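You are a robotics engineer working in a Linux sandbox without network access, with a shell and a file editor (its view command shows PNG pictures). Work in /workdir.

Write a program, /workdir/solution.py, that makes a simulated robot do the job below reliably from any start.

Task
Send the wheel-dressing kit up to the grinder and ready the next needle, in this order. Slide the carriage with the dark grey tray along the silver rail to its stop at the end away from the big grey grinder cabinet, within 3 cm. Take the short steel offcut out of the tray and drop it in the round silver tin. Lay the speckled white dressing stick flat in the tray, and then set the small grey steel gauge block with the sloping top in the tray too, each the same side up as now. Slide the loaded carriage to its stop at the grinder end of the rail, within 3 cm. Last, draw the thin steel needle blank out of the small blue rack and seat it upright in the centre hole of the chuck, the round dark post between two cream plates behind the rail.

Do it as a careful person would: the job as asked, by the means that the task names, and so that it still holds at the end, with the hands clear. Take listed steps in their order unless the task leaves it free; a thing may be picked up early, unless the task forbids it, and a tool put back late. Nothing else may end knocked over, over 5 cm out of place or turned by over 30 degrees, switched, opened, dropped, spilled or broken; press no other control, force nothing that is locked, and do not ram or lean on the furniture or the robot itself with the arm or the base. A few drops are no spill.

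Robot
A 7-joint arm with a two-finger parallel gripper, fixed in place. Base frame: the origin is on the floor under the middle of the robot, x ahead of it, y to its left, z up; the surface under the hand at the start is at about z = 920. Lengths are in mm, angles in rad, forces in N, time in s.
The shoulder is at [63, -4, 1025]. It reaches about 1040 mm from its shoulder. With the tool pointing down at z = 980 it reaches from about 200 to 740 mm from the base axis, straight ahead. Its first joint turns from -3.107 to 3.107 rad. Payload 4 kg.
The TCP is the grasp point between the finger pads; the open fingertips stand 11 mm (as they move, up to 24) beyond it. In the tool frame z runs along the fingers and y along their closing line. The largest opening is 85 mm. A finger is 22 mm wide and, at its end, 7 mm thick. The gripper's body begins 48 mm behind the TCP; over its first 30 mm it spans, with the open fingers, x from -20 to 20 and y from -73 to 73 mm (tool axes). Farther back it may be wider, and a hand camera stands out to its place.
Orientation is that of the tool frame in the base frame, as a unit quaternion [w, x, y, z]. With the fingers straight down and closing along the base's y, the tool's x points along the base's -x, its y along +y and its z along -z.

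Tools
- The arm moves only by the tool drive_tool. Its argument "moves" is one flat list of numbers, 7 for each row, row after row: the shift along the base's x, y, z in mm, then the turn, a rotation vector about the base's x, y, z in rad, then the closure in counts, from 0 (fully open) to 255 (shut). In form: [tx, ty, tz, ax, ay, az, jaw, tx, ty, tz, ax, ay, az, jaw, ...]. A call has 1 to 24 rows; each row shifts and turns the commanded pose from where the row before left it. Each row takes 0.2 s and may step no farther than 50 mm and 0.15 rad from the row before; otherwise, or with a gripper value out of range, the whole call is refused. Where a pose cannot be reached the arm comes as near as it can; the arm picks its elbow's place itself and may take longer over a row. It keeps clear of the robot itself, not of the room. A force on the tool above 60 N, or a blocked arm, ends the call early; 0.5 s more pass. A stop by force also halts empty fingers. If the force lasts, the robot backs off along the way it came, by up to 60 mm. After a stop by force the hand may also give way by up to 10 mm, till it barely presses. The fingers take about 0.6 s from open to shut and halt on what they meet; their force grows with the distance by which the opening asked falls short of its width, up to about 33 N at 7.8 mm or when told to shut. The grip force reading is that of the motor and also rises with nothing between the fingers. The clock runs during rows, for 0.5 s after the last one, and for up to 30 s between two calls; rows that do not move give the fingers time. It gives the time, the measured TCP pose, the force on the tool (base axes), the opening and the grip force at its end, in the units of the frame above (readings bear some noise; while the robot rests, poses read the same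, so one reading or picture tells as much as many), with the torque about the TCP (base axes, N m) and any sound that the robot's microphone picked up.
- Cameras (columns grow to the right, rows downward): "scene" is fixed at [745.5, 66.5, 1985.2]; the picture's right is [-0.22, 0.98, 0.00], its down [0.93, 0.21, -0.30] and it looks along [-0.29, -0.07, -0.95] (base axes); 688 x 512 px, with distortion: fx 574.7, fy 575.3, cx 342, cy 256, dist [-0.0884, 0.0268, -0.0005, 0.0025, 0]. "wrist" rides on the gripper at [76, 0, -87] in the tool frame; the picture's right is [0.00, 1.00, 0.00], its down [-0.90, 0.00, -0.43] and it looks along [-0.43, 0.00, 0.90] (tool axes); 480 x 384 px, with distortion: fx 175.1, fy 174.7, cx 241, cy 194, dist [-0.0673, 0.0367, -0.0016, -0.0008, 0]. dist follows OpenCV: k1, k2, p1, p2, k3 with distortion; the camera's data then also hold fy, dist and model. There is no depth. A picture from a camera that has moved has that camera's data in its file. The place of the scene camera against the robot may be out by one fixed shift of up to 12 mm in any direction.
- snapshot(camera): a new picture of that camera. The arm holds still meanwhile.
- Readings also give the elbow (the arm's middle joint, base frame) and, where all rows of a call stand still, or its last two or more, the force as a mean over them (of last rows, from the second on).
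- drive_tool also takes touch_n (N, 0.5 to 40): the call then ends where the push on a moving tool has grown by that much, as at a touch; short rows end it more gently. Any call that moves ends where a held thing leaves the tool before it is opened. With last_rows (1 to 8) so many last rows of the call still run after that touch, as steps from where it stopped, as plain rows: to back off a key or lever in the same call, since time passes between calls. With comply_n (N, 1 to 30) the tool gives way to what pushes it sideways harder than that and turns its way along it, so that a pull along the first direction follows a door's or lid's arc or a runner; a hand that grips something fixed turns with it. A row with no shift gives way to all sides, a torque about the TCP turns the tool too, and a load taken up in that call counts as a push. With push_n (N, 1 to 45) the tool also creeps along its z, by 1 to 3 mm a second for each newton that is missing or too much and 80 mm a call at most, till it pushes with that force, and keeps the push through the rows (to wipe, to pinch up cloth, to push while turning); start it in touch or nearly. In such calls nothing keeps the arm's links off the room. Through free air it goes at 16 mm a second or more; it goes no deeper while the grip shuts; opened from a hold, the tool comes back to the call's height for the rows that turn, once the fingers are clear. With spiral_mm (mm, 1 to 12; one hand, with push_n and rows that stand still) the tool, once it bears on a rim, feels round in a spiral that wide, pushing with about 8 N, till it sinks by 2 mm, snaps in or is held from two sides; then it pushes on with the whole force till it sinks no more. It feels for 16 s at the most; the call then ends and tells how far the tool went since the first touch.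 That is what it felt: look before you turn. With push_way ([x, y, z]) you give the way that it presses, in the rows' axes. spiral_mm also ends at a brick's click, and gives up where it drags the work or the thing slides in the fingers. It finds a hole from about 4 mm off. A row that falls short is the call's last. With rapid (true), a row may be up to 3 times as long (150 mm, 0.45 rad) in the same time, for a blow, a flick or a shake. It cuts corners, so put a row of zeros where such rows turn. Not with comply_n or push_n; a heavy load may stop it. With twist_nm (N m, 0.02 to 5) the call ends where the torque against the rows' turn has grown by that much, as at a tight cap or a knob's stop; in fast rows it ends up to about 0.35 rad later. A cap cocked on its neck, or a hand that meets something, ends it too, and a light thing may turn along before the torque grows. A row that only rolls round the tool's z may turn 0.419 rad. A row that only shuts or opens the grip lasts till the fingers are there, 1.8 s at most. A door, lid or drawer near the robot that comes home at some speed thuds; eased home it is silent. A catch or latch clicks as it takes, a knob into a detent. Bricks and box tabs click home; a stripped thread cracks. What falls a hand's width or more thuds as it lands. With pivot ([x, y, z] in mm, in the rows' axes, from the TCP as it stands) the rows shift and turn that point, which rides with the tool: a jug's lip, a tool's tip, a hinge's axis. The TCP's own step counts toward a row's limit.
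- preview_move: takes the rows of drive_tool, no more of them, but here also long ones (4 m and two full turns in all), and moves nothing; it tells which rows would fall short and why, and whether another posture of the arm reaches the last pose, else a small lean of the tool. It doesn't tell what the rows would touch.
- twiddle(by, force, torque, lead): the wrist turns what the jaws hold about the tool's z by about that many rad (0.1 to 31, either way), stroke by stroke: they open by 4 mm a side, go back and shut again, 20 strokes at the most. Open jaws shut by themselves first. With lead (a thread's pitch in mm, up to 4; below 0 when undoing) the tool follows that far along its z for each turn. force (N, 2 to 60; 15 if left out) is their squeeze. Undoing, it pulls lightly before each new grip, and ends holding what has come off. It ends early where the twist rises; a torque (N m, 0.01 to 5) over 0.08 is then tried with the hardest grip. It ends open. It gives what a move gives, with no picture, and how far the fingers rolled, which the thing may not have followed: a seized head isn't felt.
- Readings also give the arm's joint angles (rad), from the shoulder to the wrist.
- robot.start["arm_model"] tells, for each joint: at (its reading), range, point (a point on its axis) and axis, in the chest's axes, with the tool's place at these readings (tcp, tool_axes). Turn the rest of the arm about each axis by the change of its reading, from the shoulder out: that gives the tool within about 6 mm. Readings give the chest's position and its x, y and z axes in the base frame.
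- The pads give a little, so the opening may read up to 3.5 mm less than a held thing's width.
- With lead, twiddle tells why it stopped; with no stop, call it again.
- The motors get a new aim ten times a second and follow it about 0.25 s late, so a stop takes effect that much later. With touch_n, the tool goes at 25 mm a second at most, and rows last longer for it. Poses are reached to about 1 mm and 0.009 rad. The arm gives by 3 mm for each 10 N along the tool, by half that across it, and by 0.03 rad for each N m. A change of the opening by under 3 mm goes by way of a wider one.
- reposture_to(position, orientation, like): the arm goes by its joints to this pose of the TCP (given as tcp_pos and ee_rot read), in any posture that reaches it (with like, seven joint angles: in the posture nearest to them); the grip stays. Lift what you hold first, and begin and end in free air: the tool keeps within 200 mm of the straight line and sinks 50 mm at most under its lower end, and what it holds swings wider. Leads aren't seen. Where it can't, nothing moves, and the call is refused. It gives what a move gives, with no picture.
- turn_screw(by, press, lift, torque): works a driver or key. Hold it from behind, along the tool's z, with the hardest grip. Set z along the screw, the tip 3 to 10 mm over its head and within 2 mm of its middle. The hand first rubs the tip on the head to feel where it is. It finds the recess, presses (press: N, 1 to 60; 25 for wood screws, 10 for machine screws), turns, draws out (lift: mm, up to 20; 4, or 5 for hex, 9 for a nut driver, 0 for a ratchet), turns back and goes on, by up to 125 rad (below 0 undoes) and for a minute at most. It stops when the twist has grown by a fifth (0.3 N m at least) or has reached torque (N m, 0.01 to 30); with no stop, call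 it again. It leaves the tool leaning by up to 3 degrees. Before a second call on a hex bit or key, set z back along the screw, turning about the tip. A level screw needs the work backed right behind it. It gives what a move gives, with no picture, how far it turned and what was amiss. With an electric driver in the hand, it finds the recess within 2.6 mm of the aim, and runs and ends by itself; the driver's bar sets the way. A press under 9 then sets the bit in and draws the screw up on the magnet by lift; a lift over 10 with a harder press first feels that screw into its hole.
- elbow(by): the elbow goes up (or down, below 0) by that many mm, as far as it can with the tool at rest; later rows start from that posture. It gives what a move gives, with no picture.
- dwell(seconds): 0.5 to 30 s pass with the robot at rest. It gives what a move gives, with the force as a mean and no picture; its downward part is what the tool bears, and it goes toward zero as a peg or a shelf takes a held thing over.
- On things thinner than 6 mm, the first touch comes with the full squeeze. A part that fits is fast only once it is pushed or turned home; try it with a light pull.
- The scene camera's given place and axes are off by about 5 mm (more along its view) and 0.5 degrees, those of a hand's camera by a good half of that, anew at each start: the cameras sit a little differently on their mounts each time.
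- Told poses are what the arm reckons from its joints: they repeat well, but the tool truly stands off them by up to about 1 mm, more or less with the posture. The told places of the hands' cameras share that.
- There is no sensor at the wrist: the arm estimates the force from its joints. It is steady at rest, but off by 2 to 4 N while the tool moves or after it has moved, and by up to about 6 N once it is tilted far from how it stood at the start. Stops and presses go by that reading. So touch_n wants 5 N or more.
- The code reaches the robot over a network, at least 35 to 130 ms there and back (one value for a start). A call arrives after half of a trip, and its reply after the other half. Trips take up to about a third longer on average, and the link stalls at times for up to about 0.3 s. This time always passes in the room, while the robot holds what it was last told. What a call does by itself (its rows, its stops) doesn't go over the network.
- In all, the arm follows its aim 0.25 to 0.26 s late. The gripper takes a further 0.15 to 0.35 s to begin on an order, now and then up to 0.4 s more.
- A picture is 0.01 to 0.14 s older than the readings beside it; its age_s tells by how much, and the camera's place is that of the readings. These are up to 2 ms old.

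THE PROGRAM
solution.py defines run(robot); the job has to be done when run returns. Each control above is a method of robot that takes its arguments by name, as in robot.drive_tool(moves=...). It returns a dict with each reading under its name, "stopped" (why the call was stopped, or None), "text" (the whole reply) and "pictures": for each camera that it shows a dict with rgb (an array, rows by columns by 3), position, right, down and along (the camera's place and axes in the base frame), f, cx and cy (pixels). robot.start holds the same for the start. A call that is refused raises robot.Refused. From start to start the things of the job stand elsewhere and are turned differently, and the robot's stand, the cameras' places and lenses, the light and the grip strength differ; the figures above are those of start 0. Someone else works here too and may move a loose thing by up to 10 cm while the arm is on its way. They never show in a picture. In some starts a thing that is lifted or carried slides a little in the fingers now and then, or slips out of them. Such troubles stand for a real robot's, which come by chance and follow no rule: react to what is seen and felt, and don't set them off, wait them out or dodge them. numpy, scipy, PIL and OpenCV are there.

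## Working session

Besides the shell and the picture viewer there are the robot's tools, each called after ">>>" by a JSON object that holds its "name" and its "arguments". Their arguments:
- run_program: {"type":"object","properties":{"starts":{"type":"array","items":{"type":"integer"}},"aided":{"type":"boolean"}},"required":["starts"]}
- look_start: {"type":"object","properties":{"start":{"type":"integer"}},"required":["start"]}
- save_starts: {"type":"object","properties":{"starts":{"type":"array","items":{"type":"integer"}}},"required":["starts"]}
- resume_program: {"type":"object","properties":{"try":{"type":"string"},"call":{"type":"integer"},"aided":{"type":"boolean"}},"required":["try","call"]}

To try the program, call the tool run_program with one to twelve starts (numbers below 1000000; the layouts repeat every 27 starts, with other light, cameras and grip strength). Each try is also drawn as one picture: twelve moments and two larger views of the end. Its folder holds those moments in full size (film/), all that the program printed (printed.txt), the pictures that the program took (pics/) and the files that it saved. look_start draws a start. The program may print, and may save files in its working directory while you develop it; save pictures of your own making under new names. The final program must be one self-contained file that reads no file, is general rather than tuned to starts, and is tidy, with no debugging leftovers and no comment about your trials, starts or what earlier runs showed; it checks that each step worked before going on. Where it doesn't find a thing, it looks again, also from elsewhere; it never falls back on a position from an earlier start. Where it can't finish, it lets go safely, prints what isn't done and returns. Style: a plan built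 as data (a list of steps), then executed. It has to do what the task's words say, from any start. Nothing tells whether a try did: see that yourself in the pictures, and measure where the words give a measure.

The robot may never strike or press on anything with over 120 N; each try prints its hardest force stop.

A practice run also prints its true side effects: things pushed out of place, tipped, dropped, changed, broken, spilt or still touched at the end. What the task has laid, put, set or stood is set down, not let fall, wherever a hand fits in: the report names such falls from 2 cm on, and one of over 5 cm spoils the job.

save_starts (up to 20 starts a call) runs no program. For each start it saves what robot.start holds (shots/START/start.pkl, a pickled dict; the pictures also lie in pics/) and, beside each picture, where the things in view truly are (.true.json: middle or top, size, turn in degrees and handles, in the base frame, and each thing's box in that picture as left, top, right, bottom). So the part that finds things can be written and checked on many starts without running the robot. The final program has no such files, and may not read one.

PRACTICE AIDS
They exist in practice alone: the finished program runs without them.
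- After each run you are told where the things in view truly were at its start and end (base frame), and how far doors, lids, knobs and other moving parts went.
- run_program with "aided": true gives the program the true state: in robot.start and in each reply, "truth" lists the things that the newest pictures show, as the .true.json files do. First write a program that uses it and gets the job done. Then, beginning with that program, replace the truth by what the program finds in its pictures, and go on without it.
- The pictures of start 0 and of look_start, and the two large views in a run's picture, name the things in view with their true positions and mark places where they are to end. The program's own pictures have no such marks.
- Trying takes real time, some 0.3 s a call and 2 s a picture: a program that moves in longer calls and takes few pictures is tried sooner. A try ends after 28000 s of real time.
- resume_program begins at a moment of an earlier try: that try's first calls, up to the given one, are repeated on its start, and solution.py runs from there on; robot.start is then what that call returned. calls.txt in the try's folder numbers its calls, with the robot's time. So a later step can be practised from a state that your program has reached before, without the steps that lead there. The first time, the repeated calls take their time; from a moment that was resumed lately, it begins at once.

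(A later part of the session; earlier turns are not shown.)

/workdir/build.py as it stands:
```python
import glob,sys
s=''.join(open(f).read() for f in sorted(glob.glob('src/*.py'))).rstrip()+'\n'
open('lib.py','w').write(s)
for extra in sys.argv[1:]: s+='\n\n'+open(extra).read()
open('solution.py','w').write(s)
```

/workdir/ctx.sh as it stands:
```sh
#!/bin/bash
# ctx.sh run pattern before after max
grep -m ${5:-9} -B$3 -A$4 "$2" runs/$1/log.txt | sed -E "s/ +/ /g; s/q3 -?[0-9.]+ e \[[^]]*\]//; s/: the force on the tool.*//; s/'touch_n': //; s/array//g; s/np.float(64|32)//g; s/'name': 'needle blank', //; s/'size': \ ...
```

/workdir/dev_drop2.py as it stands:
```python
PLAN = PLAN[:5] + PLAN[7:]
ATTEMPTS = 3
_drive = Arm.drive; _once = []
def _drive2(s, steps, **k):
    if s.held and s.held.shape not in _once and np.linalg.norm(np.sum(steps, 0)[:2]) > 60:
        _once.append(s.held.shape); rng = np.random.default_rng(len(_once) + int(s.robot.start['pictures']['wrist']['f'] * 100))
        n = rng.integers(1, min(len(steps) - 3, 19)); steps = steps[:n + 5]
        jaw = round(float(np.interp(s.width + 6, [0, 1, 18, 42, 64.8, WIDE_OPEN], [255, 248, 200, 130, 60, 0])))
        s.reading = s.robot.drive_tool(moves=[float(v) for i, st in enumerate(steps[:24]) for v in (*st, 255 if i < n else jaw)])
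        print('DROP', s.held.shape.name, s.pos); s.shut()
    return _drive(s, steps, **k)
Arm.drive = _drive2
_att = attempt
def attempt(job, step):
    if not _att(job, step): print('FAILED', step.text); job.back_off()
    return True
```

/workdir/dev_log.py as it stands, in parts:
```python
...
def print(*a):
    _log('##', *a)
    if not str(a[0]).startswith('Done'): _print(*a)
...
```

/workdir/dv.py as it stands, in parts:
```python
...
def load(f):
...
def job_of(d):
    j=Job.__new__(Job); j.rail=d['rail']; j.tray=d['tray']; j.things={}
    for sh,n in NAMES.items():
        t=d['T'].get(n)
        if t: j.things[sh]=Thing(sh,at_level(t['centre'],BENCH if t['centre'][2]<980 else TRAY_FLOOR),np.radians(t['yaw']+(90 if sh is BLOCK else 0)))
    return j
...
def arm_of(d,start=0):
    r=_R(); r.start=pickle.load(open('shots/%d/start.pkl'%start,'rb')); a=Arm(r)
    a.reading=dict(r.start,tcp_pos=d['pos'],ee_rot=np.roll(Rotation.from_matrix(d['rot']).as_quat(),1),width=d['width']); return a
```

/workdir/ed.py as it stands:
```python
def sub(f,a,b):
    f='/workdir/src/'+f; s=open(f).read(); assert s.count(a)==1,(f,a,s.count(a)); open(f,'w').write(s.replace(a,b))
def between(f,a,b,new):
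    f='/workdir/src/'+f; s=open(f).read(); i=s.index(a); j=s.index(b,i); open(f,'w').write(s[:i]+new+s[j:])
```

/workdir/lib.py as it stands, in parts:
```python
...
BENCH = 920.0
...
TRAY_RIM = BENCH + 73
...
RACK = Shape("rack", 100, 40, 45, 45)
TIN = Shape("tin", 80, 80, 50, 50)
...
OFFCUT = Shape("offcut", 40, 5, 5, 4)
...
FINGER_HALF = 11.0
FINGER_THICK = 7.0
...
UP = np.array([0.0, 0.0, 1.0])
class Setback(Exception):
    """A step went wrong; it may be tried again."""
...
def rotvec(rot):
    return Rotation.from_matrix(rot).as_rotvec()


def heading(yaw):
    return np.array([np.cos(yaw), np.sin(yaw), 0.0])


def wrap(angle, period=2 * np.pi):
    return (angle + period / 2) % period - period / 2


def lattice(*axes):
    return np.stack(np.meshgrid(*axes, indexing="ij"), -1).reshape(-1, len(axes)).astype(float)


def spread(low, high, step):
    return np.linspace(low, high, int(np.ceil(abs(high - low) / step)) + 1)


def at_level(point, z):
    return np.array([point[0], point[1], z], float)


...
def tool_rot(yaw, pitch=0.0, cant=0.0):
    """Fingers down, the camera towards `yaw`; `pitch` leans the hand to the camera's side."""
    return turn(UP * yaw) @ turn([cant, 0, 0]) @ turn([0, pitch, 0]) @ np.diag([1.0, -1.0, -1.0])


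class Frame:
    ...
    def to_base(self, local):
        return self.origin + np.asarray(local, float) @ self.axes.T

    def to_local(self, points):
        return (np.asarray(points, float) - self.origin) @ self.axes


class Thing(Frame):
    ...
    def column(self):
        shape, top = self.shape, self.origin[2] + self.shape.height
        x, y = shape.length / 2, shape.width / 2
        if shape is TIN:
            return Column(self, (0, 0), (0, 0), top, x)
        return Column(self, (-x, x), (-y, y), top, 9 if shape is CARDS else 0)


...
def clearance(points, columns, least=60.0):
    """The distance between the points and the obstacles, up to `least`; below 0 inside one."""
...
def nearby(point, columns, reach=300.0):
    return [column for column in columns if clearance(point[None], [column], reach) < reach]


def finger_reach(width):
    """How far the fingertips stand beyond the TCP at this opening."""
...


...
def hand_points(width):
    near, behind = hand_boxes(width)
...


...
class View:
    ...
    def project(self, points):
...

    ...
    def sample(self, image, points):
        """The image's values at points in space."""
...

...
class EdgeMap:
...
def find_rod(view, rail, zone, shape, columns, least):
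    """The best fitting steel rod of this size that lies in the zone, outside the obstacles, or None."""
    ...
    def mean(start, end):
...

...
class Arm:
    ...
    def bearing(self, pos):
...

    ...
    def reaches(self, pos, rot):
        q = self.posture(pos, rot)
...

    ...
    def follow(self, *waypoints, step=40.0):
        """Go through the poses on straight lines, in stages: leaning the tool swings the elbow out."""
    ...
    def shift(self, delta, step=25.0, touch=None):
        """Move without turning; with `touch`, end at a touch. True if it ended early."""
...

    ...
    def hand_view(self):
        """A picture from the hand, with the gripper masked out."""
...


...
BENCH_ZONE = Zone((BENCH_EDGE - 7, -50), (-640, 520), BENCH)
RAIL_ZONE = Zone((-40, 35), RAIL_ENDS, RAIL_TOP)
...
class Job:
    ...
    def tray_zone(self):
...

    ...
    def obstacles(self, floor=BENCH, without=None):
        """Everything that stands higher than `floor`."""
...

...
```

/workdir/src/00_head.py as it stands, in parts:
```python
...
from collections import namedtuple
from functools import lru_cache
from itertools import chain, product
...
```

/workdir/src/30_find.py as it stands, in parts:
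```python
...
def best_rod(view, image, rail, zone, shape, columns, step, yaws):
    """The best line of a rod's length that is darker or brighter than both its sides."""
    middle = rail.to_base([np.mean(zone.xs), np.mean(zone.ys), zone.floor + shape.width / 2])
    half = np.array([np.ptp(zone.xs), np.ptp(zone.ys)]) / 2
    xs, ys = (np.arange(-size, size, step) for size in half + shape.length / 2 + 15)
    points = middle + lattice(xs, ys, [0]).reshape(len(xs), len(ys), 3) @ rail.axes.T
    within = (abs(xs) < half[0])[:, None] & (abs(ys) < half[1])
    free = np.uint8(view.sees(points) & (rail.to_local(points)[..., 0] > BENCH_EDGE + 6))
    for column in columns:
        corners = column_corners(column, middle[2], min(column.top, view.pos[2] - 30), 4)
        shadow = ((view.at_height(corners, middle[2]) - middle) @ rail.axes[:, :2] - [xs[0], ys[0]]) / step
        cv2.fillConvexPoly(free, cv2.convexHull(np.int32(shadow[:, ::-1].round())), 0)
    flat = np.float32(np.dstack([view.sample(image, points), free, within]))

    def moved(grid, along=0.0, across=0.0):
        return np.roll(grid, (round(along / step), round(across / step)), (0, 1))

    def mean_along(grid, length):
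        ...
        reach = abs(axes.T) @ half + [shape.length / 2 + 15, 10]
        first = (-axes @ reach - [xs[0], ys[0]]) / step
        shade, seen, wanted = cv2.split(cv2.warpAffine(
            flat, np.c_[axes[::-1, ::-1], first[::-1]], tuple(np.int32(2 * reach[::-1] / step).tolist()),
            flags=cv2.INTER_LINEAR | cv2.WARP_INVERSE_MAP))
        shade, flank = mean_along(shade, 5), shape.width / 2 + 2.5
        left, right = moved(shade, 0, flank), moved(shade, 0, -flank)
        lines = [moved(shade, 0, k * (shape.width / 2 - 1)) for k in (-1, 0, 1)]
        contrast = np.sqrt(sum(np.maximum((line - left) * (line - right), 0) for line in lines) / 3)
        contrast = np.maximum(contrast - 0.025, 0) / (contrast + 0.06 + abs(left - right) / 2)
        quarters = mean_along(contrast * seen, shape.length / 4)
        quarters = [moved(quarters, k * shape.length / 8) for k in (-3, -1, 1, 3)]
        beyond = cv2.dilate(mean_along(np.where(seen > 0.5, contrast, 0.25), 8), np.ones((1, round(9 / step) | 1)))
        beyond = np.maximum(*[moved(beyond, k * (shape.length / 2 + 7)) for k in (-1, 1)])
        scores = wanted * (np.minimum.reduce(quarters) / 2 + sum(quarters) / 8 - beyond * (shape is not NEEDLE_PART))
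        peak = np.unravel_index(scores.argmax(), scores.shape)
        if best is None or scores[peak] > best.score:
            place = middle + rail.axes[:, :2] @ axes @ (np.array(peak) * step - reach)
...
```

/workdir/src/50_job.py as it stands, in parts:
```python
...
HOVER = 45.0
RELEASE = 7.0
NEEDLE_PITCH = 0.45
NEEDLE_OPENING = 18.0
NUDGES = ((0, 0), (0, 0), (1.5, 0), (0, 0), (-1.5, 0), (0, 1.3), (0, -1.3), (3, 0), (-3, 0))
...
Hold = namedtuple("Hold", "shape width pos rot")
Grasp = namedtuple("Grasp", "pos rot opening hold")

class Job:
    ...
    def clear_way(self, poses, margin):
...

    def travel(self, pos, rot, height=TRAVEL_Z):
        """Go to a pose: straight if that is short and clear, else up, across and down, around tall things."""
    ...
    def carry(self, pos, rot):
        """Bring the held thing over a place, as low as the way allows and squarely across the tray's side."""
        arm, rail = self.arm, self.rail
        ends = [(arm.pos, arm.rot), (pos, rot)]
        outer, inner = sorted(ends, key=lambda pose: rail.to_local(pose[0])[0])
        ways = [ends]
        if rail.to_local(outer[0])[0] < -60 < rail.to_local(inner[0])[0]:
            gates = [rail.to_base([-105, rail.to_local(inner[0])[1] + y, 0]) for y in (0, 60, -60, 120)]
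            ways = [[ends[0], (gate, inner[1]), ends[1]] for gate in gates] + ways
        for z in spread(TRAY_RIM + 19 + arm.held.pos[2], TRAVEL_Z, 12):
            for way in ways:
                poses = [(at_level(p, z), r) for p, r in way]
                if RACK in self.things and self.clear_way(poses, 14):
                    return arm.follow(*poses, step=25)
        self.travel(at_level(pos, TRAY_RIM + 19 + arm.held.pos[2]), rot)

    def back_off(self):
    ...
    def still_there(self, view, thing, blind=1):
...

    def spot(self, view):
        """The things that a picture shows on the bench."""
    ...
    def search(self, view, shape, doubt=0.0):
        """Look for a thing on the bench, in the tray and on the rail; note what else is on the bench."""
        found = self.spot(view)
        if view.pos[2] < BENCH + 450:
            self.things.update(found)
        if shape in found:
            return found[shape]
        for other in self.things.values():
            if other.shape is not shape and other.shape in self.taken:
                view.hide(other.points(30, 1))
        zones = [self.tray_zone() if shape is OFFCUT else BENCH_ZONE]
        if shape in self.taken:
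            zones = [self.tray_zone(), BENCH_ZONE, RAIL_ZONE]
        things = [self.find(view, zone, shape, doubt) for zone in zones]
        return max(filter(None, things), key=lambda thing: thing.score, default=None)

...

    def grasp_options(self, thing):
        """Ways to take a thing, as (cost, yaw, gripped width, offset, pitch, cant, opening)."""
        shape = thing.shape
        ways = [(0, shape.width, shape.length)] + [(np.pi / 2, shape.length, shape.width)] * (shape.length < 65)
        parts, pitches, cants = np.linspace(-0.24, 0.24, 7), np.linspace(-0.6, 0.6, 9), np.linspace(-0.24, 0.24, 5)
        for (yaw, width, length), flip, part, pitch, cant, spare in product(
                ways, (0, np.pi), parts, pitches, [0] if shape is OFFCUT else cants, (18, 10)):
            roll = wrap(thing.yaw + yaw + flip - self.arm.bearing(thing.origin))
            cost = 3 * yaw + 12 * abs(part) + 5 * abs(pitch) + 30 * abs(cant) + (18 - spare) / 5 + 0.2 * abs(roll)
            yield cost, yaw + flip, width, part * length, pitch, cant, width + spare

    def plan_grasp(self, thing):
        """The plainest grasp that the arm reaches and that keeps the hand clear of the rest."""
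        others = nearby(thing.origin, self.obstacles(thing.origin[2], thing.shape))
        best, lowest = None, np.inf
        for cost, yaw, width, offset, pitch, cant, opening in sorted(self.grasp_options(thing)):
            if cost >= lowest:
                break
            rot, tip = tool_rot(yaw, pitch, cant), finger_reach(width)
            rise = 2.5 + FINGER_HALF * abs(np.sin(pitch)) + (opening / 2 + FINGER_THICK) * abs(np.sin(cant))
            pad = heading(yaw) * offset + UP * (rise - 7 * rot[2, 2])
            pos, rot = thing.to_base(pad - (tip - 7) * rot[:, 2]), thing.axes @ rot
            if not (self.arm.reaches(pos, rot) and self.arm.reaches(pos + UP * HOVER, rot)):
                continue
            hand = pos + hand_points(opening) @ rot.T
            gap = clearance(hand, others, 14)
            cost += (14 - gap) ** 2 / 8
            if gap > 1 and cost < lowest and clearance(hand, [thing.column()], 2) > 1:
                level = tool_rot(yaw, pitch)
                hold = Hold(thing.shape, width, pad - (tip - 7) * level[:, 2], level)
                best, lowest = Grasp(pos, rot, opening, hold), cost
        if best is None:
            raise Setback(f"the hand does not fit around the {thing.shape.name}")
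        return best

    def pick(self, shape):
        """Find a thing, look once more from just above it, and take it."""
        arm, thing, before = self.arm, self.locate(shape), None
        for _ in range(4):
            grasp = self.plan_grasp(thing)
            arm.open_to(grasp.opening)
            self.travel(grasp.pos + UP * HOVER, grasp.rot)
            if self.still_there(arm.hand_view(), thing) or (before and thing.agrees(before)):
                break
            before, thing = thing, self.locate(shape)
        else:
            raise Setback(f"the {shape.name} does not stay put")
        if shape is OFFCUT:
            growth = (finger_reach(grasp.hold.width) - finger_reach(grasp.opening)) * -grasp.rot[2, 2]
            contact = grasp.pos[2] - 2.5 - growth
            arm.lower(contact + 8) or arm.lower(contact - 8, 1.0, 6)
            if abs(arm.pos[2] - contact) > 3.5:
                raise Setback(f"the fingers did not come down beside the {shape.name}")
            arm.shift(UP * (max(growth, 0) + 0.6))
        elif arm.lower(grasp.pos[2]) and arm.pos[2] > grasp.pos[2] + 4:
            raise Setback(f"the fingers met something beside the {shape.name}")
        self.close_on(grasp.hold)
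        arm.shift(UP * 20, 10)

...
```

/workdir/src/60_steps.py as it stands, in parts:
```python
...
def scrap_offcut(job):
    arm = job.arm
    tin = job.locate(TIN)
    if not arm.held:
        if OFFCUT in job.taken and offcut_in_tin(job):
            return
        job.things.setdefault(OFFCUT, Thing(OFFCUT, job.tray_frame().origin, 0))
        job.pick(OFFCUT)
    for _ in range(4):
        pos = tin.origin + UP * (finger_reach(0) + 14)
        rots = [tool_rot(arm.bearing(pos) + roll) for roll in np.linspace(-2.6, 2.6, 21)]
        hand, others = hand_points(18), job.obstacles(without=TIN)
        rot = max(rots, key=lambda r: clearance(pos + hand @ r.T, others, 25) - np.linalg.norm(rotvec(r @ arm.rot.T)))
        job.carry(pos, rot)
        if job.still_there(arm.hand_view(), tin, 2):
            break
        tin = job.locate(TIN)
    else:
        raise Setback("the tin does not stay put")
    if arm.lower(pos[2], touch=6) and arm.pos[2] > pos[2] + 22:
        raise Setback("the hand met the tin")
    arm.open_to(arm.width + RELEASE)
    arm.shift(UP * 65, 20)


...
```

```bash
cd /workdir && cat > t13.py <<'E'
from dv import *
import glob,sys,lib
from multiprocessing import Pool
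_cc=lib.column_corners
lib.column_corners=lambda c,lo,hi,g:_cc(c,lo,hi,0)
def work(a):
    r,f=a; d=load(f); j=job_of(d); j.taken={}; v=d['view']; c=np.array(END[r]); out=[]
    for zn,zone in (('B',BENCH_ZONE),('T',j.tray_zone()),('R',RAIL_ZONE._replace(xs=(-58,35)))):
        t=find_rod(v,j.rail,zone,OFFCUT,j.obstacles(zone.floor),0.28)
        if t:
            g=v.sample(v.grey,t.to_base(lattice(spread(-16,16,1),[-5.5,-1.5,0,1.5,5.5],[2.5]))).reshape(-1,5).mean(0)
            out.append((zn,np.linalg.norm(v.project(t.origin+UP*2.5)-v.project(c))<5,float(t.score),r,f,t,g))
    return out
END={'43':[458,49,922],'44':[486,159,923],'47':[506,184,923],'48':[584,122,987]}
if __name__=='__main__':
    A=[]
    for r in END:
        seen=set()
        for f in sorted(glob.glob('runs/020_start%s/v*.pkl'%r)):
            d=pickle.load(open(f,'rb')); key=tuple((np.array(d['pic']['position'])/40).round())
            if d['cam']=='wrist' and 44<int(f[-7:-4])<(130 if r>'45' else 82) and key not in seen: seen.add(key); A.append((r,f))
    R=sum(Pool(2).map(work,A),[]); print(len(A))
    for x in sorted(R,key=lambda x:(x[1],x[0],-x[2])):
        if x[1] or x[2]>0.33: print(x[1],x[0],round(x[2],2),x[3],x[4][-8:],x[6].round(), (x[5].origin).round())
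E
python3 t13.py
```

```text
82
False B 0.48 48 v090.pkl [41. 24. 26. 27. 32.] [505.  22. 920.]
False B 0.47 48 v092.pkl [37. 21. 22. 23. 27.] [505.  21. 920.]
False B 0.46 48 v096.pkl [46. 26. 27. 29. 33.] [505.  22. 920.]
False B 0.41 48 v094.pkl [41. 26. 27. 29. 33.] [505.  23. 920.]
False B 0.4 48 v068.pkl [48. 27. 28. 29. 34.] [504.  19. 920.]
False B 0.39 48 v088.pkl [48. 28. 29. 30. 34.] [505.  19. 920.]
False B 0.38 48 v070.pkl [40. 26. 26. 28. 32.] [505.  21. 920.]
False B 0.35 47 v094.pkl [25. 31. 32. 31. 33.] [ 527. -242.  920.]
False B 0.35 44 v060.pkl [17. 11.  9.  8. 25.] [409.  74. 920.]
False B 0.34 47 v060.pkl [19. 16. 15. 14. 22.] [499. 117. 920.]
False B 0.33 48 v125.pkl [17. 14. 14. 13. 21.] [ 575. -340.  920.]
False R 0.48 48 v076.pkl [37. 20.  9. 16. 38.] [579. -24. 962.]
False R 0.46 47 v068.pkl [22. 20. 12.  8. 24.] [ 529. -194.  962.]
False R 0.46 48 v084.pkl [32. 13. 10. 20. 34.] [ 578. -289.  962.]
False R 0.46 48 v088.pkl [38. 40. 25. 16. 43.] [589. -36. 962.]
False R 0.45 48 v121.pkl [45. 29. 21. 23. 47.] [ 589. -204.  962.]
False R 0.44 47 v094.pkl [40. 30. 17. 20. 40.] [ 538. -105.  962.]
False R 0.43 43 v080.pkl [38. 12. 15. 26. 33.] [527.  29. 962.]
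False R 0.42 48 v070.pkl [36. 23. 16. 24. 72.] [589.  72. 962.]
False R 0.41 47 v098.pkl [33. 21. 17. 25. 33.] [539. 501. 962.]
False R 0.41 48 v092.pkl [24. 20.  9. 11. 24.] [583. -54. 962.]
False R 0.41 48 v109.pkl [29. 21. 15. 24. 31.] [ 589. -206.  962.]
False R 0.41 48 v080.pkl [26. 26. 13.  9. 27.] [ 578. -274.  962.]
False R 0.4 43 v064.pkl [25. 29. 15. 10. 26.] [ 529. -111.  962.]
False R 0.4 47 v072.pkl [34.  8.  9. 19. 35.] [ 528. -131.  962.]
False R 0.4 48 v072.pkl [33. 23. 18. 23. 32.] [578. -25. 962.]
False R 0.4 47 v070.pkl [69. 29. 35. 43. 53.] [531. 423. 962.]
False R 0.39 47 v053.pkl [34. 21. 18. 24. 33.] [538. -68. 962.]
False R 0.39 48 v119.pkl [36. 14. 19. 29. 35.] [588. 385. 962.]
False R 0.39 43 v066.pkl [29. 22. 11. 16. 29.] [527. -10. 962.]
False R 0.39 48 v125.pkl [32. 33. 31. 30. 29.] [ 584. -233.  962.]
False R 0.39 48 v086.pkl [35. 22. 16. 21. 34.] [589.  59. 962.]
False R 0.39 47 v047.pkl [21. 17. 13. 13. 21.] [529.  -7. 962.]
False R 0.39 44 v052.pkl [30. 25. 18. 20. 30.] [ 535. -230.  962.]
False R 0.39 48 v078.pkl [42. 42. 46. 45. 53.] [580. 421. 962.]
False R 0.39 48 v111.pkl [52. 63. 62. 57. 51.] [ 589. -152.  962.]
False R 0.39 48 v046.pkl [35. 21. 12. 12. 37.] [ 581. -295.  962.]
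False R 0.39 44 v050.pkl [41. 48. 50. 48. 40.] [535. -38. 962.]
False R 0.38 48 v096.pkl [37. 30. 19. 24. 38.] [590. -58. 962.]
False R 0.38 48 v101.pkl [32. 35. 23. 17. 40.] [590.  71. 962.]
False R 0.38 48 v115.pkl [27. 23. 22. 19. 19.] [ 586. -319.  962.]
False R 0.38 47 v090.pkl [29. 25. 21. 20. 30.] [535. -12. 962.]
False R 0.38 48 v113.pkl [40. 12. 17. 30. 42.] [ 584. -158.  962.]
False R 0.38 48 v123.pkl [50. 56. 58. 54. 48.] [ 590. -153.  962.]
False R 0.38 44 v060.pkl [44. 52. 54. 53. 42.] [533. -42. 962.]
False R 0.37 47 v092.pkl [26. 23. 17. 20. 27.] [538. 157. 962.]
False R 0.37 43 v060.pkl [54. 42. 36. 36. 49.] [541.  87. 962.]
False R 0.37 47 v045.pkl [25. 22. 14. 14. 26.] [533. -46. 962.]
False R 0.37 47 v088.pkl [40. 18. 19. 31. 40.] [537. 143. 962.]
False R 0.37 48 v129.pkl [43. 50. 47. 44. 41.] [ 589. -237.  962.]
False R 0.37 47 v049.pkl [27. 10. 12. 20. 24.] [527. -44. 962.]
False R 0.37 47 v074.pkl [33. 25. 15. 15. 36.] [529. 473. 962.]
False R 0.37 44 v048.pkl [26. 21. 14. 16. 25.] [ 527. -244.  962.]
False R 0.37 44 v046.pkl [43. 22. 16. 21. 46.] [531. -71. 962.]
False R 0.37 48 v053.pkl [37. 22. 11. 12. 39.] [ 582. -292.  962.]
False R 0.36 48 v098.pkl [58. 26. 26. 36. 62.] [588. 368. 962.]
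False R 0.36 47 v051.pkl [38. 47. 47. 45. 41.] [534. 106. 962.]
False R 0.36 47 v066.pkl [22. 22. 22. 20. 16.] [529. 161. 962.]
False R 0.35 48 v068.pkl [48. 36. 34. 40. 48.] [589.  29. 962.]
False R 0.35 47 v096.pkl [49. 28. 25. 29. 51.] [538. 446. 962.]
False R 0.35 48 v090.pkl [33. 38. 23. 15. 35.] [590. -59. 962.]
False R 0.35 44 v073.pkl [42. 41. 44. 49. 58.] [530. 471. 962.]
False R 0.34 48 v127.pkl [62. 41. 38. 40. 40.] [ 595. -279.  962.]
False R 0.34 47 v077.pkl [136.  96.  88.  86. 118.] [555. 509. 962.]
False R 0.34 47 v064.pkl [35. 43. 42. 40. 39.] [529. 126. 962.]
False T 0.77 48 v058.pkl [103. 177. 150.  71. 104.] [631. 206. 984.]
False T 0.46 48 v065.pkl [111.  43.  46.  50.  59.] [589. 121. 984.]
False T 0.41 48 v070.pkl [109.  92. 100. 102. 112.] [588. 123. 984.]
False T 0.39 48 v101.pkl [82. 80. 88. 90. 98.] [588. 124. 984.]
False T 0.37 48 v103.pkl [100.  73.  77.  82.  92.] [590. 123. 984.]
True B 0.74 44 v071.pkl [ 41.  88. 108.  97.  35.] [485. 160. 920.]
True B 0.7 44 v055.pkl [ 41.  98. 133. 123.  32.] [484. 158. 920.]
True B 0.68 44 v058.pkl [ 42. 158. 175. 145.  38.] [486. 159. 920.]
True B 0.59 43 v066.pkl [ 57. 117. 151. 142.  40.] [458.  47. 920.]
True B 0.57 43 v080.pkl [ 58. 119. 151. 147.  42.] [458.  47. 920.]
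True B 0.56 43 v064.pkl [ 64.  89. 111. 131.  43.] [458.  46. 920.]
True B 0.5 43 v060.pkl [ 29.  85. 123. 105.  24.] [457.  44. 920.]
True B 0.46 47 v070.pkl [21. 42. 53. 48. 19.] [504. 186. 920.]
True B 0.46 47 v066.pkl [27. 65. 87. 78. 24.] [505. 188. 920.]
True B 0.44 47 v092.pkl [31. 55. 75. 74. 25.] [503. 185. 920.]
True B 0.38 43 v056.pkl [31. 44. 67. 74. 21.] [455.  51. 920.]
True B 0.36 47 v058.pkl [25. 59. 97. 95. 17.] [504. 187. 920.]
True B 0.32 47 v088.pkl [ 31. 113. 124.  83.  36.] [505. 189. 920.]
True T 0.53 48 v072.pkl [ 86.  44.  87. 154.  92.] [583. 121. 984.]
True T 0.35 48 v074.pkl [93. 67. 69. 70. 76.] [589. 122. 984.]
True T 0.34 48 v068.pkl [177.  88. 117. 116. 120.] [588. 123. 984.]
```

```bash
cd /workdir && cat slips.py; grep -l "offcut slipped" runs/*/printed.txt; grep -c "" runs/01[3-6]*/printed.txt | wc -l; grep -h "slipped" runs/00*/printed.txt runs/01[0-6]*/printed.txt | sort | uniq -c; ls runs | wc -l; ls runs | tr '\n' ' '
```

```text
import glob,re,sys
# list every carry: the calls from closing to opening or slipping
for f in sorted(glob.glob('runs/0[01]*_start*/log.txt')):
    if not any(f.startswith('runs/'+a) for a in sys.argv[1:]): continue
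    out=[];cur=None;last=None
    for l in open(f):
        m=re.match(r'(\d+) (\w+) (\d+) \[(.*?)\] (\d+) .*?t ([\d.]+) p \[(.*?)\] F \[.*?\] w ([\d.]+)(.*)',l)
        if not m: continue
        import numpy as np
        n,rows,jaw,t,p,w=int(m[1]),int(m[3]),int(m[5]),float(m[6]),np.array(eval(m[7])),float(m[8])
        if m[2]=='elbow': jaw=255 if cur else 0
        if cur is None and jaw==255 and w>1: cur=dict(w=w,t=t,p=p,d=0,n=n)
        elif cur:
            d0=cur['d']; cur['d']+=np.linalg.norm(p-last[1])
            if jaw!=255: out.append('%.0f(%.0fs %.0fmm)'%(cur['w'],t-cur['t'],cur['d'])); cur=None
            elif w<cur['w']*0.5: out.append('%.0f SLIP[%d: %.1f-%.1fs %.0f-%.0fmm]'%(cur['w'],n,last[0]-cur['t'],t-cur['t'],d0,cur['d'])); cur=None
        last=(t,p)
    if any('SLIP' in o for o in out): print(f.split('/')[1],' '.join(out))
    else: print(f.split('/')[1],len(out))
runs/012_start2/printed.txt
runs/016_start21/printed.txt
runs/020_start43/printed.txt
runs/020_start44/printed.txt
runs/020_start45/printed.txt
runs/020_start46/printed.txt
runs/020_start47/printed.txt
runs/020_start48/printed.txt
29
      1 While letting go: the needle slipped out of the fingers
      2 drop the offcut in the tin: the offcut slipped out of the fingers
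      3 lay the dressing stick in the tray: the dressing stick slipped out of the fingers
      8 seat the needle in the chuck: the needle slipped out of the fingers
      2 set the gauge block in the tray: the gauge block slipped out of the fingers
66
003_start0 008_start4 009_start0 010_start0 011_start0 012_start0 012_start1 012_start2 012_start3 012_start4 012_start5 013_start2 013_start4 013_start6 013_start7 013_start8 013_start9 014_start10 014_start2 014_start8 014_start9 015_start10 015_start11 015_start12 015_start13 015_start14 015_start15 015_start16 015_start17 015_start7 015_start9 016_start18 016_start19 016_start20 016_start21 016_start22 016_start23 016_start24 016_start25 016_start26 017_start30 017_start31 017_start32 017_start33 017_start34 017_start35 017_start36 017_start37 018_start31 018_start32 018_start33 018_start34 018_start36 018_start38 019_start32 019_start33 019_start39 019_start40 019_start41 019_start42 020_start43 020_start44 020_start45 020_start46 020_start47 020_start48 
```

```bash
cd /workdir && python3 slips.py 012 013 014 015 016 | grep SLIP; ./ctx.sh 012_start2 "offcut slipped" 4 6 1 | cut -c1-260; ./ctx.sh 016_start21 "offcut slipped" 4 6 1 | cut -c1-260; cat dev_log.py
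```

```text
012_start2 5 SLIP[57: 1.4-5.9s 45-388mm]
012_start4 5(19s 673mm) 25(16s 426mm) 25(13s 188mm) 25 SLIP[99: 1.4-4.3s 45-95mm]
013_start6 5(15s 459mm) 25 SLIP[62: 0.0-1.1s 0-23mm] 25(15s 302mm) 31 SLIP[98: 1.0-2.8s 20-21mm] 31(18s 586mm) 3(26s 474mm)
014_start2 3(6s 224mm) 3 SLIP[71: 1.9-3.0s 65-83mm]
015_start15 5(13s 603mm) 25 SLIP[61: 0.0-1.2s 0-22mm] 25(13s 289mm) 30(14s 276mm) 3(30s 517mm)
016_start21 5 SLIP[39: 0.9-6.2s 19-292mm] 25(13s 346mm) 30(16s 397mm) 3(27s 523mm)
016_start22 5(14s 672mm) 25(15s 312mm) 30 SLIP[73: 1.0-4.9s 20-181mm] 30(14s 285mm) 3 SLIP[127: 2.0-6.0s 49-289mm] 3 SLIP[168: 0.0-1.0s 0-20mm] 3(51s 1252mm)
016_start26 5(13s 619mm) 25(13s 193mm) 30(16s 300mm) 3 SLIP[111: 2.0-5.6s 49-265mm] 3 SLIP[155: 1.0-4.4s 20-198mm]
54 drive 1 [0. 0. 0.8] 208 [581.7, 230.5, 1008.4] F [-0.2, 0.7, 1.7] w 16.1 q3 -0.024 
55 drive 4 [0. 0. 0.] 255 [581.6, 230.4, 1008.4] F [-0.2, 0.9, 2.3] w 4.9 q3 -0.024 
56 drive 4 [ 0. 0. 45.] 255 [580.6, 229.7, 1053.2] F [0.5, -0.6, 1.2] w 4.9 q3 -0.026 
57 drive 24 [-190.4 -426.2 51.8] 255 [442.8, -79.8, 1104.8] F [-1.3, 0.7, -0.1] w 0.0 q3 0.143 stopped in row 20: the held thing left the tool; the command heard: thud, thud, thud
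## drop the offcut in the tin: the offcut slipped out of the fingers
58 drive 3 [0. 0. 0.] 223 [443.4, -79.1, 1104.6] F [-1.5, 0.6, -0.5] w 10.8 q3 0.141 
59 drive 9 [146.8 243. 0.4] 223 [590.9, 164.3, 1104.1] F [0.0, 0.5, 1.8] w 10.8 q3 -0.054 
60 drive 3 [ -0.7 -0.4 -55.1] 223 [590.5, 163.8, 1049.5] F [-1.0, 0.6, 0.9] w 10.8 q3 -0.065 
61 snap wrist
 saw rack [400. 67.2 920. ] 180 0.78 err [0. 3.2]
 saw dressing stick [445.3 212.7 920. ] 72 0.82 err [1.3 0.7]
36 drive 1 [0. 0. 0.7] 185 [629.9, 183.7, 1009.7] F [-0.7, 0.4, 0.8] w 22.9 q3 0.178 
37 drive 4 [0. 0. 0.] 255 [630.2, 184.0, 1010.9] F [-0.1, 0.1, 1.1] w 4.7 q3 0.178 
38 drive 2 [ 0. 0. 20.] 255 [629.8, 184.3, 1030.0] F [-0.5, 1.1, -2.5] w 4.7 q3 0.178 
39 drive 24 [-105. -335.1 10.5] 255 [526.5, -67.7, 1041.1] F [-0.9, 2.4, -0.7] w 0.0 q3 0.187 stopped in row 22: the held thing left the tool; the command
## drop the offcut in the tin: the offcut slipped out of the fingers
40 drive 3 [0. 0. 0.] 223 [526.6, -66.6, 1041.4] F [-0.6, 1.8, -0.5] w 10.8 q3 0.187 
41 drive 2 [ 0. 0. 45.] 223 [526.5, -66.5, 1086.4] F [0.1, 2.0, 1.1] w 10.8 q3 0.183 
42 drive 12 [ -67.2 -319.4 18.6] 223 [458.8, -385.8, 1104.6] F [-0.8, 0.3, -0.3] w 10.8 q3 0.436 
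43 snap wrist
 saw tin [ 519.1 -348.8 920. ] 180 0.84 err [0.1 1.2]
44 drive 2 [ 0.1 -0.3 -19.6] 223 [459.0, -385.9, 1085.5] F [-1.1, 2.8, -1.2] w 10.8 q3 0.433 
import pickle as _pk, time as _tm, traceback as _tb
np.set_printoptions(precision=2, suppress=True, linewidth=200)
_T = {}; _L = []; _J = []
_NAMES = {RACK:'blue needle rack',TIN:'scrap tin',STICK:'white dressing stick',BLOCK:'angle gauge block',OFFCUT:'steel offcut',CARDS:'banded card pack',NEEDLE:'needle blank'}
_print = print
def _log(*a): _L.append(' '.join(str(x) for x in a))
def print(*a):
    _log('##', *a)
    if not str(a[0]).startswith('Done'): _print(*a)
class _Spy:
    def __init__(s, r):
        s.r = r; s.start = r.start; s.Refused = r.Refused; s.n = 0; s.note(r.start)
    def note(s, out):
        for t in out.get('truth') or []: _T[t['name']] = t
    def __getattr__(s, name):
        def call(**kw):
            out = getattr(s.r, name)(**kw); s.n += 1; s.note(out)
            if name == 'snapshot':
                j = _J[0]; pic = dict(out['pictures'][kw['camera']]); pic['rgb'] = cv2.imencode('.png', pic['rgb'])[1]
                _pk.dump(dict(pic=pic, cam=kw['camera'], mount=j.arm.mount, pos=j.arm.pos, rot=j.arm.rot, width=j.arm.width, T=dict(_T), rail=j.rail and (j.rail.origin, j.rail.yaw), tray=j.tray, held=j.arm.held and (j.arm.held.shape.name, *j.arm.held[1:4])), open('v%03d.pkl' % s.n, 'wb'))
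                _log(s.n, 'snap', kw['camera'], *[(t['name'][-6:], t['centre'], t['yaw'], t['tilt']) for t in out.get('truth') or [] if j.arm.held and t['name'] == _NAMES[j.arm.held.shape]])
            elif 'tcp_pos' in out:
                m = np.reshape(kw.get('moves', [0] * 7), (-1, 7))
                _log(s.n, name[:5], len(m), m[:, :3].sum(0).round(1), int(m[-1, 6]), {k: v for k, v in kw.items() if k not in ('moves', 'like', 'position', 'orientation')} or '', 't', out['clock'], 'p', out['tcp_pos'], 'F', out['ft_force'], 'w', out['width'], 'q3', out['joint angles'][2], 'e', np.int32(out['elbow']), (out['stopped'] or '')[:60], *[l for l in out['text'].splitlines() if 'sound' in l or 'heard' in l])
                if out['elbow'][1] < -200 and out['elbow'][2] < 1360 and out['elbow'][0] < 200: print('ELBOW', s.n, out['elbow'])
            return out
        return call
_init = Job.__init__
def _init2(s, r): _init(s, r); _J.append(s)
Job.__init__ = _init2
_find_thing = find_thing
def find_thing(view, rail, zone, shape, *a, **k):
    t = _find_thing(view, rail, zone, shape, *a, **k)
    if t or zone.xs[1] - zone.xs[0] < 30:
        tr = _T.get(_NAMES.get(shape))
        _log('    saw', shape.name, *([t.origin.round(1), round(np.degrees(t.yaw) % 180), round(float(t.score), 2), 'err', (t.origin - tr['centre'])[:2].round(1) if tr else ''] if t else ['NOTHING']))
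    return t
_find_rod = find_rod
def find_rod(view, rail, zone, shape, *a, **k):
    t = _find_rod(view, rail, zone, shape, *a, **k)
    tr = _T.get(_NAMES.get(shape))
    if t or zone.xs[1] - zone.xs[0] < 70: _log('    saw', shape.name, *([t.origin.round(1), round(np.degrees(t.yaw) % 180), round(float(t.score), 2), 'err', (t.origin - tr['centre'])[:2].round(1) if tr else ''] if t else ['NOTHING']))
    return t
_cy = Job.carry
def _cy2(s, *a):
    _cy(s, *a)
    if _T and s.arm.held.shape is not OFFCUT: s.arm.hand_view()
Job.carry = _cy2
_pg = Job.plan_grasp
def _pg2(s, t):
    g = _pg(s, t); _log('    grasp', g.pos, 'z', g.rot[:, 2], 'y', g.rot[:, 1], g.opening, g.hold.pos, 'gap', round(clearance(g.pos + hand_points(g.opening) @ g.rot.T, s.obstacles(t.origin[2], t.shape)), 1)); return g
Job.plan_grasp = _pg2
def _wrap(name):
    f = globals()[name]
    def g(*a, **k):
        r = f(*a, **k); _log('   ', name, r if name != 'find_upright' else r[3], *(['tip', _J[0].tip] if r is None else []), _T.get('needle blank') if name == 'fit_needle' else ''); return r
    globals()[name] = g
for _n in 'find_tip find_bore find_upright sight_tip aim_needle find_tray fit_needle close_on_needle'.split(): _wrap(_n)
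_run = run
def run(robot):
    t = _tm.process_time(); w = _tm.time()
    try: _run(_Spy(robot))
    except Exception: print(_tb.format_exc())
    finally:
        j = _J[0]; _log('cpu', _tm.process_time() - t, 'wall', _tm.time() - w, 'rail', j.rail and (j.rail.to_base([CHUCK_X, 0, 0]), j.rail.yaw), j.tray, j.arm.mount)
        open('log.txt', 'w').write('\n'.join(_L) + '\n')
_follow = Arm.follow
def _follow2(s, *w, **k):
    j = _J[0]
    if j.rail:
        tall = [c for c in j.machine() if c.top > 1000]
        r = min(clearance(p + hand_points(s.width) @ q.T, tall, 12) for p, q in s.path([(s.pos, s.rot), *w], 25))
        if r < 12: print('TIGHT', round(r, 1), s.pos, w[-1][0])
    return _follow(s, *w, **k)
Arm.follow = _follow2
```

```bash
cd /workdir && cat > e1.py <<'E'
from ed import *
sub('30_find.py','''    """The best line of a rod's length that is darker or brighter than both its sides."""
''','''    """The best line of a rod's length that is darker or brighter than both its sides."""
    may_be_dark = shape is not OFFCUT or zone.floor > BENCH + 1
''')
sub('30_find.py',"min(column.top, view.pos[2] - 30), 4)","min(column.top, view.pos[2] - 30), 0 if shape is OFFCUT else 4)")
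sub('30_find.py','''        contrast = np.sqrt(sum(np.maximum((line - left) * (line - right), 0) for line in lines) / 3)
''','''        contrast = np.sqrt(sum(np.maximum((line - left) * (line - right), 0) * (may_be_dark | (line > left))
                               for line in lines) / 3)
''')
sub('50_job.py','''Grasp = namedtuple("Grasp", "pos rot opening hold")''','''# Where the open hand comes down, and how far it then edges sideways before it shuts.
Grasp = namedtuple("Grasp", "pos rot opening edging hold")''')
between('50_job.py','    def grasp_options','    def pick(','''    def grasp_options(self, thing):
        """Ways to take a thing, as (cost, yaw, gripped width, offset, edging, pitch, cant, opening)."""
        shape, thin = thing.shape, thing.shape is OFFCUT
        ways = [(0, shape.width, shape.length)] + [(np.pi / 2, shape.length, shape.width)] * (shape.length < 65)
        pitches, cants = np.linspace(-0.6, 0.6, 9), [0] if thin else np.linspace(-0.24, 0.24, 5)
        for (yaw, width, length), flip, notch, pitch, cant, spare in product(
                ways, (0, np.pi), range(-3, 4), pitches, cants, (18, 10)):
            offset = notch * (7 if thin else 0.08 * length)
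            edging = np.clip(offset, -length / 2 - 4.5, length / 2 + 4.5) - offset
            low_corner = np.sign(pitch) * (offset + edging) + FINGER_HALF - 7 * abs(pitch)
            if thin and (low_corner < 3 - length / 2 or (low_corner - length / 2) * abs(pitch) > 2.4):
                continue
            roll = wrap(thing.yaw + yaw + flip - self.arm.bearing(thing.origin))
            cost = 3 * yaw + (1 + thin) * abs(notch) + 5 * abs(pitch) + 30 * abs(cant) + (18 - spare + abs(roll)) / 5
            yield cost, yaw + flip, width, offset, edging, pitch, cant, width + spare

    def plan_grasp(self, thing):
        """The plainest grasp that the arm reaches and that keeps the hand clear of the rest."""
        others = nearby(thing.origin, self.obstacles(thing.origin[2], thing.shape))
        best, lowest = None, np.inf
        for cost, yaw, width, offset, edging, pitch, cant, opening in sorted(self.grasp_options(thing)):
            if cost >= lowest:
                break
            rot, tip = tool_rot(yaw, pitch, cant), finger_reach(width)
            rise = 2.5 + FINGER_HALF * abs(np.sin(pitch)) + (opening / 2 + FINGER_THICK) * abs(np.sin(cant))
            pad = heading(yaw) * offset + UP * (rise - 7 * rot[2, 2])
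            pos, rot = thing.to_base(pad - (tip - 7) * rot[:, 2]), thing.axes @ rot
            if not (self.arm.reaches(pos, rot) and self.arm.reaches(pos + UP * HOVER, rot)):
                continue
            hand = pos + hand_points(opening) @ rot.T
            gap = clearance(hand, others, 14)
            cost += (14 - gap) ** 2 / 8
            if gap > 1 and cost < lowest and clearance(hand, [thing.column()], 2) > 1:
                level = tool_rot(yaw, pitch)
                hold = Hold(thing.shape, width, pad + heading(yaw) * edging - (tip - 7) * level[:, 2], level)
                best, lowest = Grasp(pos, rot, opening, heading(thing.yaw + yaw) * edging, hold), cost
        if best is None:
            raise Setback(f"the hand does not fit around the {thing.shape.name}")
        return best

''')
sub('50_job.py','''            arm.shift(UP * (max(growth, 0) + 0.6))
''','''            arm.shift(UP * (max(growth, 0) + 0.6))
            if grasp.edging.any():
                arm.shift(grasp.edging, 1.0, 6)
''')
between('60_steps.py','''    for _ in range(4):
        pos = tin.origin''','        job.carry(pos, rot)\n        if job.still_there(arm.hand_view(), tin','''    fall = 14 if arm.width < 10 else TIN.height - 14
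    for _ in range(4):
        pos = tin.origin + UP * (finger_reach(arm.width) + fall)
        rots = [tool_rot(arm.bearing(pos) + roll) for roll in np.linspace(-2.6, 2.6, 21)]
        hand, others = hand_points(arm.width + 2 * RELEASE), job.obstacles(without=TIN)
        rot = max(rots, key=lambda r: clearance(pos + hand @ r.T, others, 25) - np.linalg.norm(rotvec(r @ arm.rot.T)))
        pos += rot[:, 0] * (arm.held.pos @ arm.held.rot[:, 0]) / 2
''')
sub('60_steps.py',"arm.pos[2] > pos[2] + 22:","arm.pos[2] > pos[2] - fall + TIN.height - 8:")
E
python3 e1.py && python3 build.py dev_log.py dev_drop2.py && cat > t14.py <<'E'
from dv import *
for r,n in (('43',66),('44',71),('47',66),('48',72)):
    d=load('runs/020_start%s/v%03d.pkl'%(r,n)); j=job_of(d); j.taken={OFFCUT:1}; j.arm=arm_of(d,int(r))
    t=j.search(d['view'],OFFCUT)
    if not t: print(r,None); continue
    print(r,j.rail.to_local(t.origin),t.yaw-j.rail.yaw,t.score,'rack',j.things[RACK].to_local(t.origin),t.yaw-j.things[RACK].yaw)
    try:
        g=j.plan_grasp(t); print(t.to_local(g.pos),g.rot[:,2],g.opening,g.edging,g.hold.pos,clearance(g.pos + hand_points(g.opening) @ g.rot.T, j.obstacles(t.origin[2], t.shape)))
    except Setback as e: print(e)
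E
python3 t14.py
```

```text
43 [-126.34 -120.19  920.  ] -1.4132963267948968 0.5878259 rack [ 58.12 -16.82   0.  ] -1.4342963267948967
[23.51  0.   27.66] [-0.02  0.15 -0.99] 23 [ 0. -0.  0.] [23.51  0.   27.66] 6.160757902899582
44 [-101.13   -7.86  920.  ] -1.6057963267948965 0.739282 rack [45.07 59.04  0.  ] -1.6057963267948965
the hand does not fit around the offcut
47 None
48 [-52.5    2.63 984.  ] -1.5707963267948966 0.5299421 rack [132.7   99.83  64.  ] -1.5707963267948966
[ 0.    0.   26.28] [ 0.  0. -1.] 23 [0. 0. 0.] [ 0.    0.   26.28] 4.00000000000005
```

```bash
cd /workdir && cat > e1.py <<'E'
from ed import *
sub('50_job.py','''        ways = [(0, shape.width, shape.length)] + [(np.pi / 2, shape.length, shape.width)] * (shape.length < 65)
''','''        ways = [(0, shape.width, shape.length)] + [(np.pi / 2, shape.length, shape.width)] * (shape.length < 65)
        ways += [(askew, shape.width, 0.7 * shape.length) for askew in (-ASKEW, ASKEW) if thin]
''')
sub('50_job.py','''            cost = 3 * yaw + (1 + thin) * abs(notch) + 5 * abs(pitch) + 30 * abs(cant) + (18 - spare + abs(roll)) / 5
            yield cost, yaw + flip, width, offset, edging, pitch, cant, width + spare
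''','''            cost = (3 + 8 * thin) * abs(yaw) + (1 + thin) * abs(notch) + 5 * abs(pitch) + 30 * abs(cant)
            opening = width + spare + 2 * FINGER_HALF * np.tan(ASKEW) * (abs(yaw) == ASKEW)
            yield cost + (18 - spare + abs(roll)) / 5, yaw + flip, width, offset, edging, pitch, cant, opening
''')
sub('50_job.py','''            gap = clearance(hand, others, 14)
''','''            between = pos + lattice([0], spread(-opening / 2, opening / 2, 2), [tip]) @ rot.T
            gap = clearance(np.vstack([hand, between]), others, 14)
''')
sub('50_job.py','RELEASE = 7.0\n','RELEASE = 7.0\nASKEW = 0.7\n')
sub('50_job.py','''        found = self.spot(view)
        if view.pos[2] < BENCH + 450:
            self.things.update(found)
        if shape in found:
            return found[shape]
''','''        found = self.spot(deepcopy(view) if shape is OFFCUT else view)
        if view.pos[2] < BENCH + 450:
            self.things.update(found)
        if shape in found:
            return found[shape]
''')
sub('00_head.py','from functools','from copy import deepcopy\nfrom functools')
E
python3 e1.py && python3 build.py dev_log.py dev_drop2.py && time python3 t14.py
```

```text
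43 [-127.38 -119.33  920.  ] -1.4832963267948966 0.7338586 rack [ 57.1  -15.93   0.  ] -1.5042963267948966
[17.98 15.14 27.66] [-0.11  0.11 -0.99] 41.53034437018775 [-1.77  1.77 -0.  ] [16.07 13.53 27.66] 10.520182968289424
44 [-101.13   -7.86  920.  ] -1.6057963267948965 0.739282 rack [45.07 59.04  0.  ] -1.6057963267948965
[-12.6  -10.61  28.34] [ 0.35 -0.44 -0.83] 41.53034437018775 [ 0. -0.  0.] [-12.6  -10.61  28.34] 10.385464534439791
47 [-80.16 -29.37 920.  ] -1.5357963267948966 0.46541154 rack [51.04 38.03  0.  ] -1.5357963267948966
the hand does not fit around the offcut
48 [-52.5    2.63 984.  ] -1.5707963267948966 0.5299421 rack [132.7   99.83  64.  ] -1.5707963267948966
[  0.   -16.5   26.98] [-0.3   0.   -0.96] 58.0 [14.   -0.01  0.  ] [ 0.   -2.5  26.98] 4.209826938418566
real	0m20.544s
user	0m23.758s
sys	0m0.605s
```

```bash
cd /workdir && cat > e1.py <<'E'
from ed import *
sub('50_job.py',"(askew, shape.width, 0.7 * shape.length)","(askew, shape.width, shape.width)")
sub('50_job.py','''                    return arm.follow(*poses, step=25)
        self.travel(at_level(pos, TRAY_RIM + 19 + arm.held.pos[2]), rot)
''','''                    return arm.follow(*self.low_leg(*poses[:2]), *poses[2:], step=25)
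        self.travel(at_level(pos, TRAY_RIM + 19 + arm.held.pos[2]), rot)

    def low_leg(self, start, end):
        """The way between two poses above the hand, rising as late as there is room for."""
        for z in np.arange(self.arm.pos[2], end[0][2] - 20, 12):
            poses = [(at_level(start[0], z), start[1]), (at_level(end[0] - 15 * self.rail.axes[:, 0], z), end[1]), end]
            if self.clear_way(poses, 14):
                return poses
        return [start, end]
''')
E
python3 e1.py && python3 build.py dev_log.py dev_drop2.py && python3 t14.py
```

```text
43 [-127.38 -119.33  920.  ] -1.4832963267948966 0.7338586 rack [ 57.1  -15.93   0.  ] -1.5042963267948966
[17.98 15.14 27.66] [-0.11  0.11 -0.99] 41.53034437018775 [-9.91  9.89 -0.  ] [ 7.27  6.13 27.66] 10.520182968289424
44 [-101.13   -7.86  920.  ] -1.6057963267948965 0.739282 rack [45.07 59.04  0.  ] -1.6057963267948965
[-17.98 -15.14  27.66] [ 0.09 -0.12 -0.99] 33.53034437018775 [  8.63 -11.03   0.  ] [-7.27 -6.13 27.66] 4.758312032367819
47 [-80.16 -29.37 920.  ] -1.5357963267948966 0.46541154 rack [51.04 38.03  0.  ] -1.5357963267948966
the hand does not fit around the offcut
48 [-52.5    2.63 984.  ] -1.5707963267948966 0.5299421 rack [132.7   99.83  64.  ] -1.5707963267948966
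[  0.   -16.5   26.98] [-0.3   0.   -0.96] 58.0 [14.   -0.01  0.  ] [ 0.   -2.5  26.98] 4.209826938418566
```

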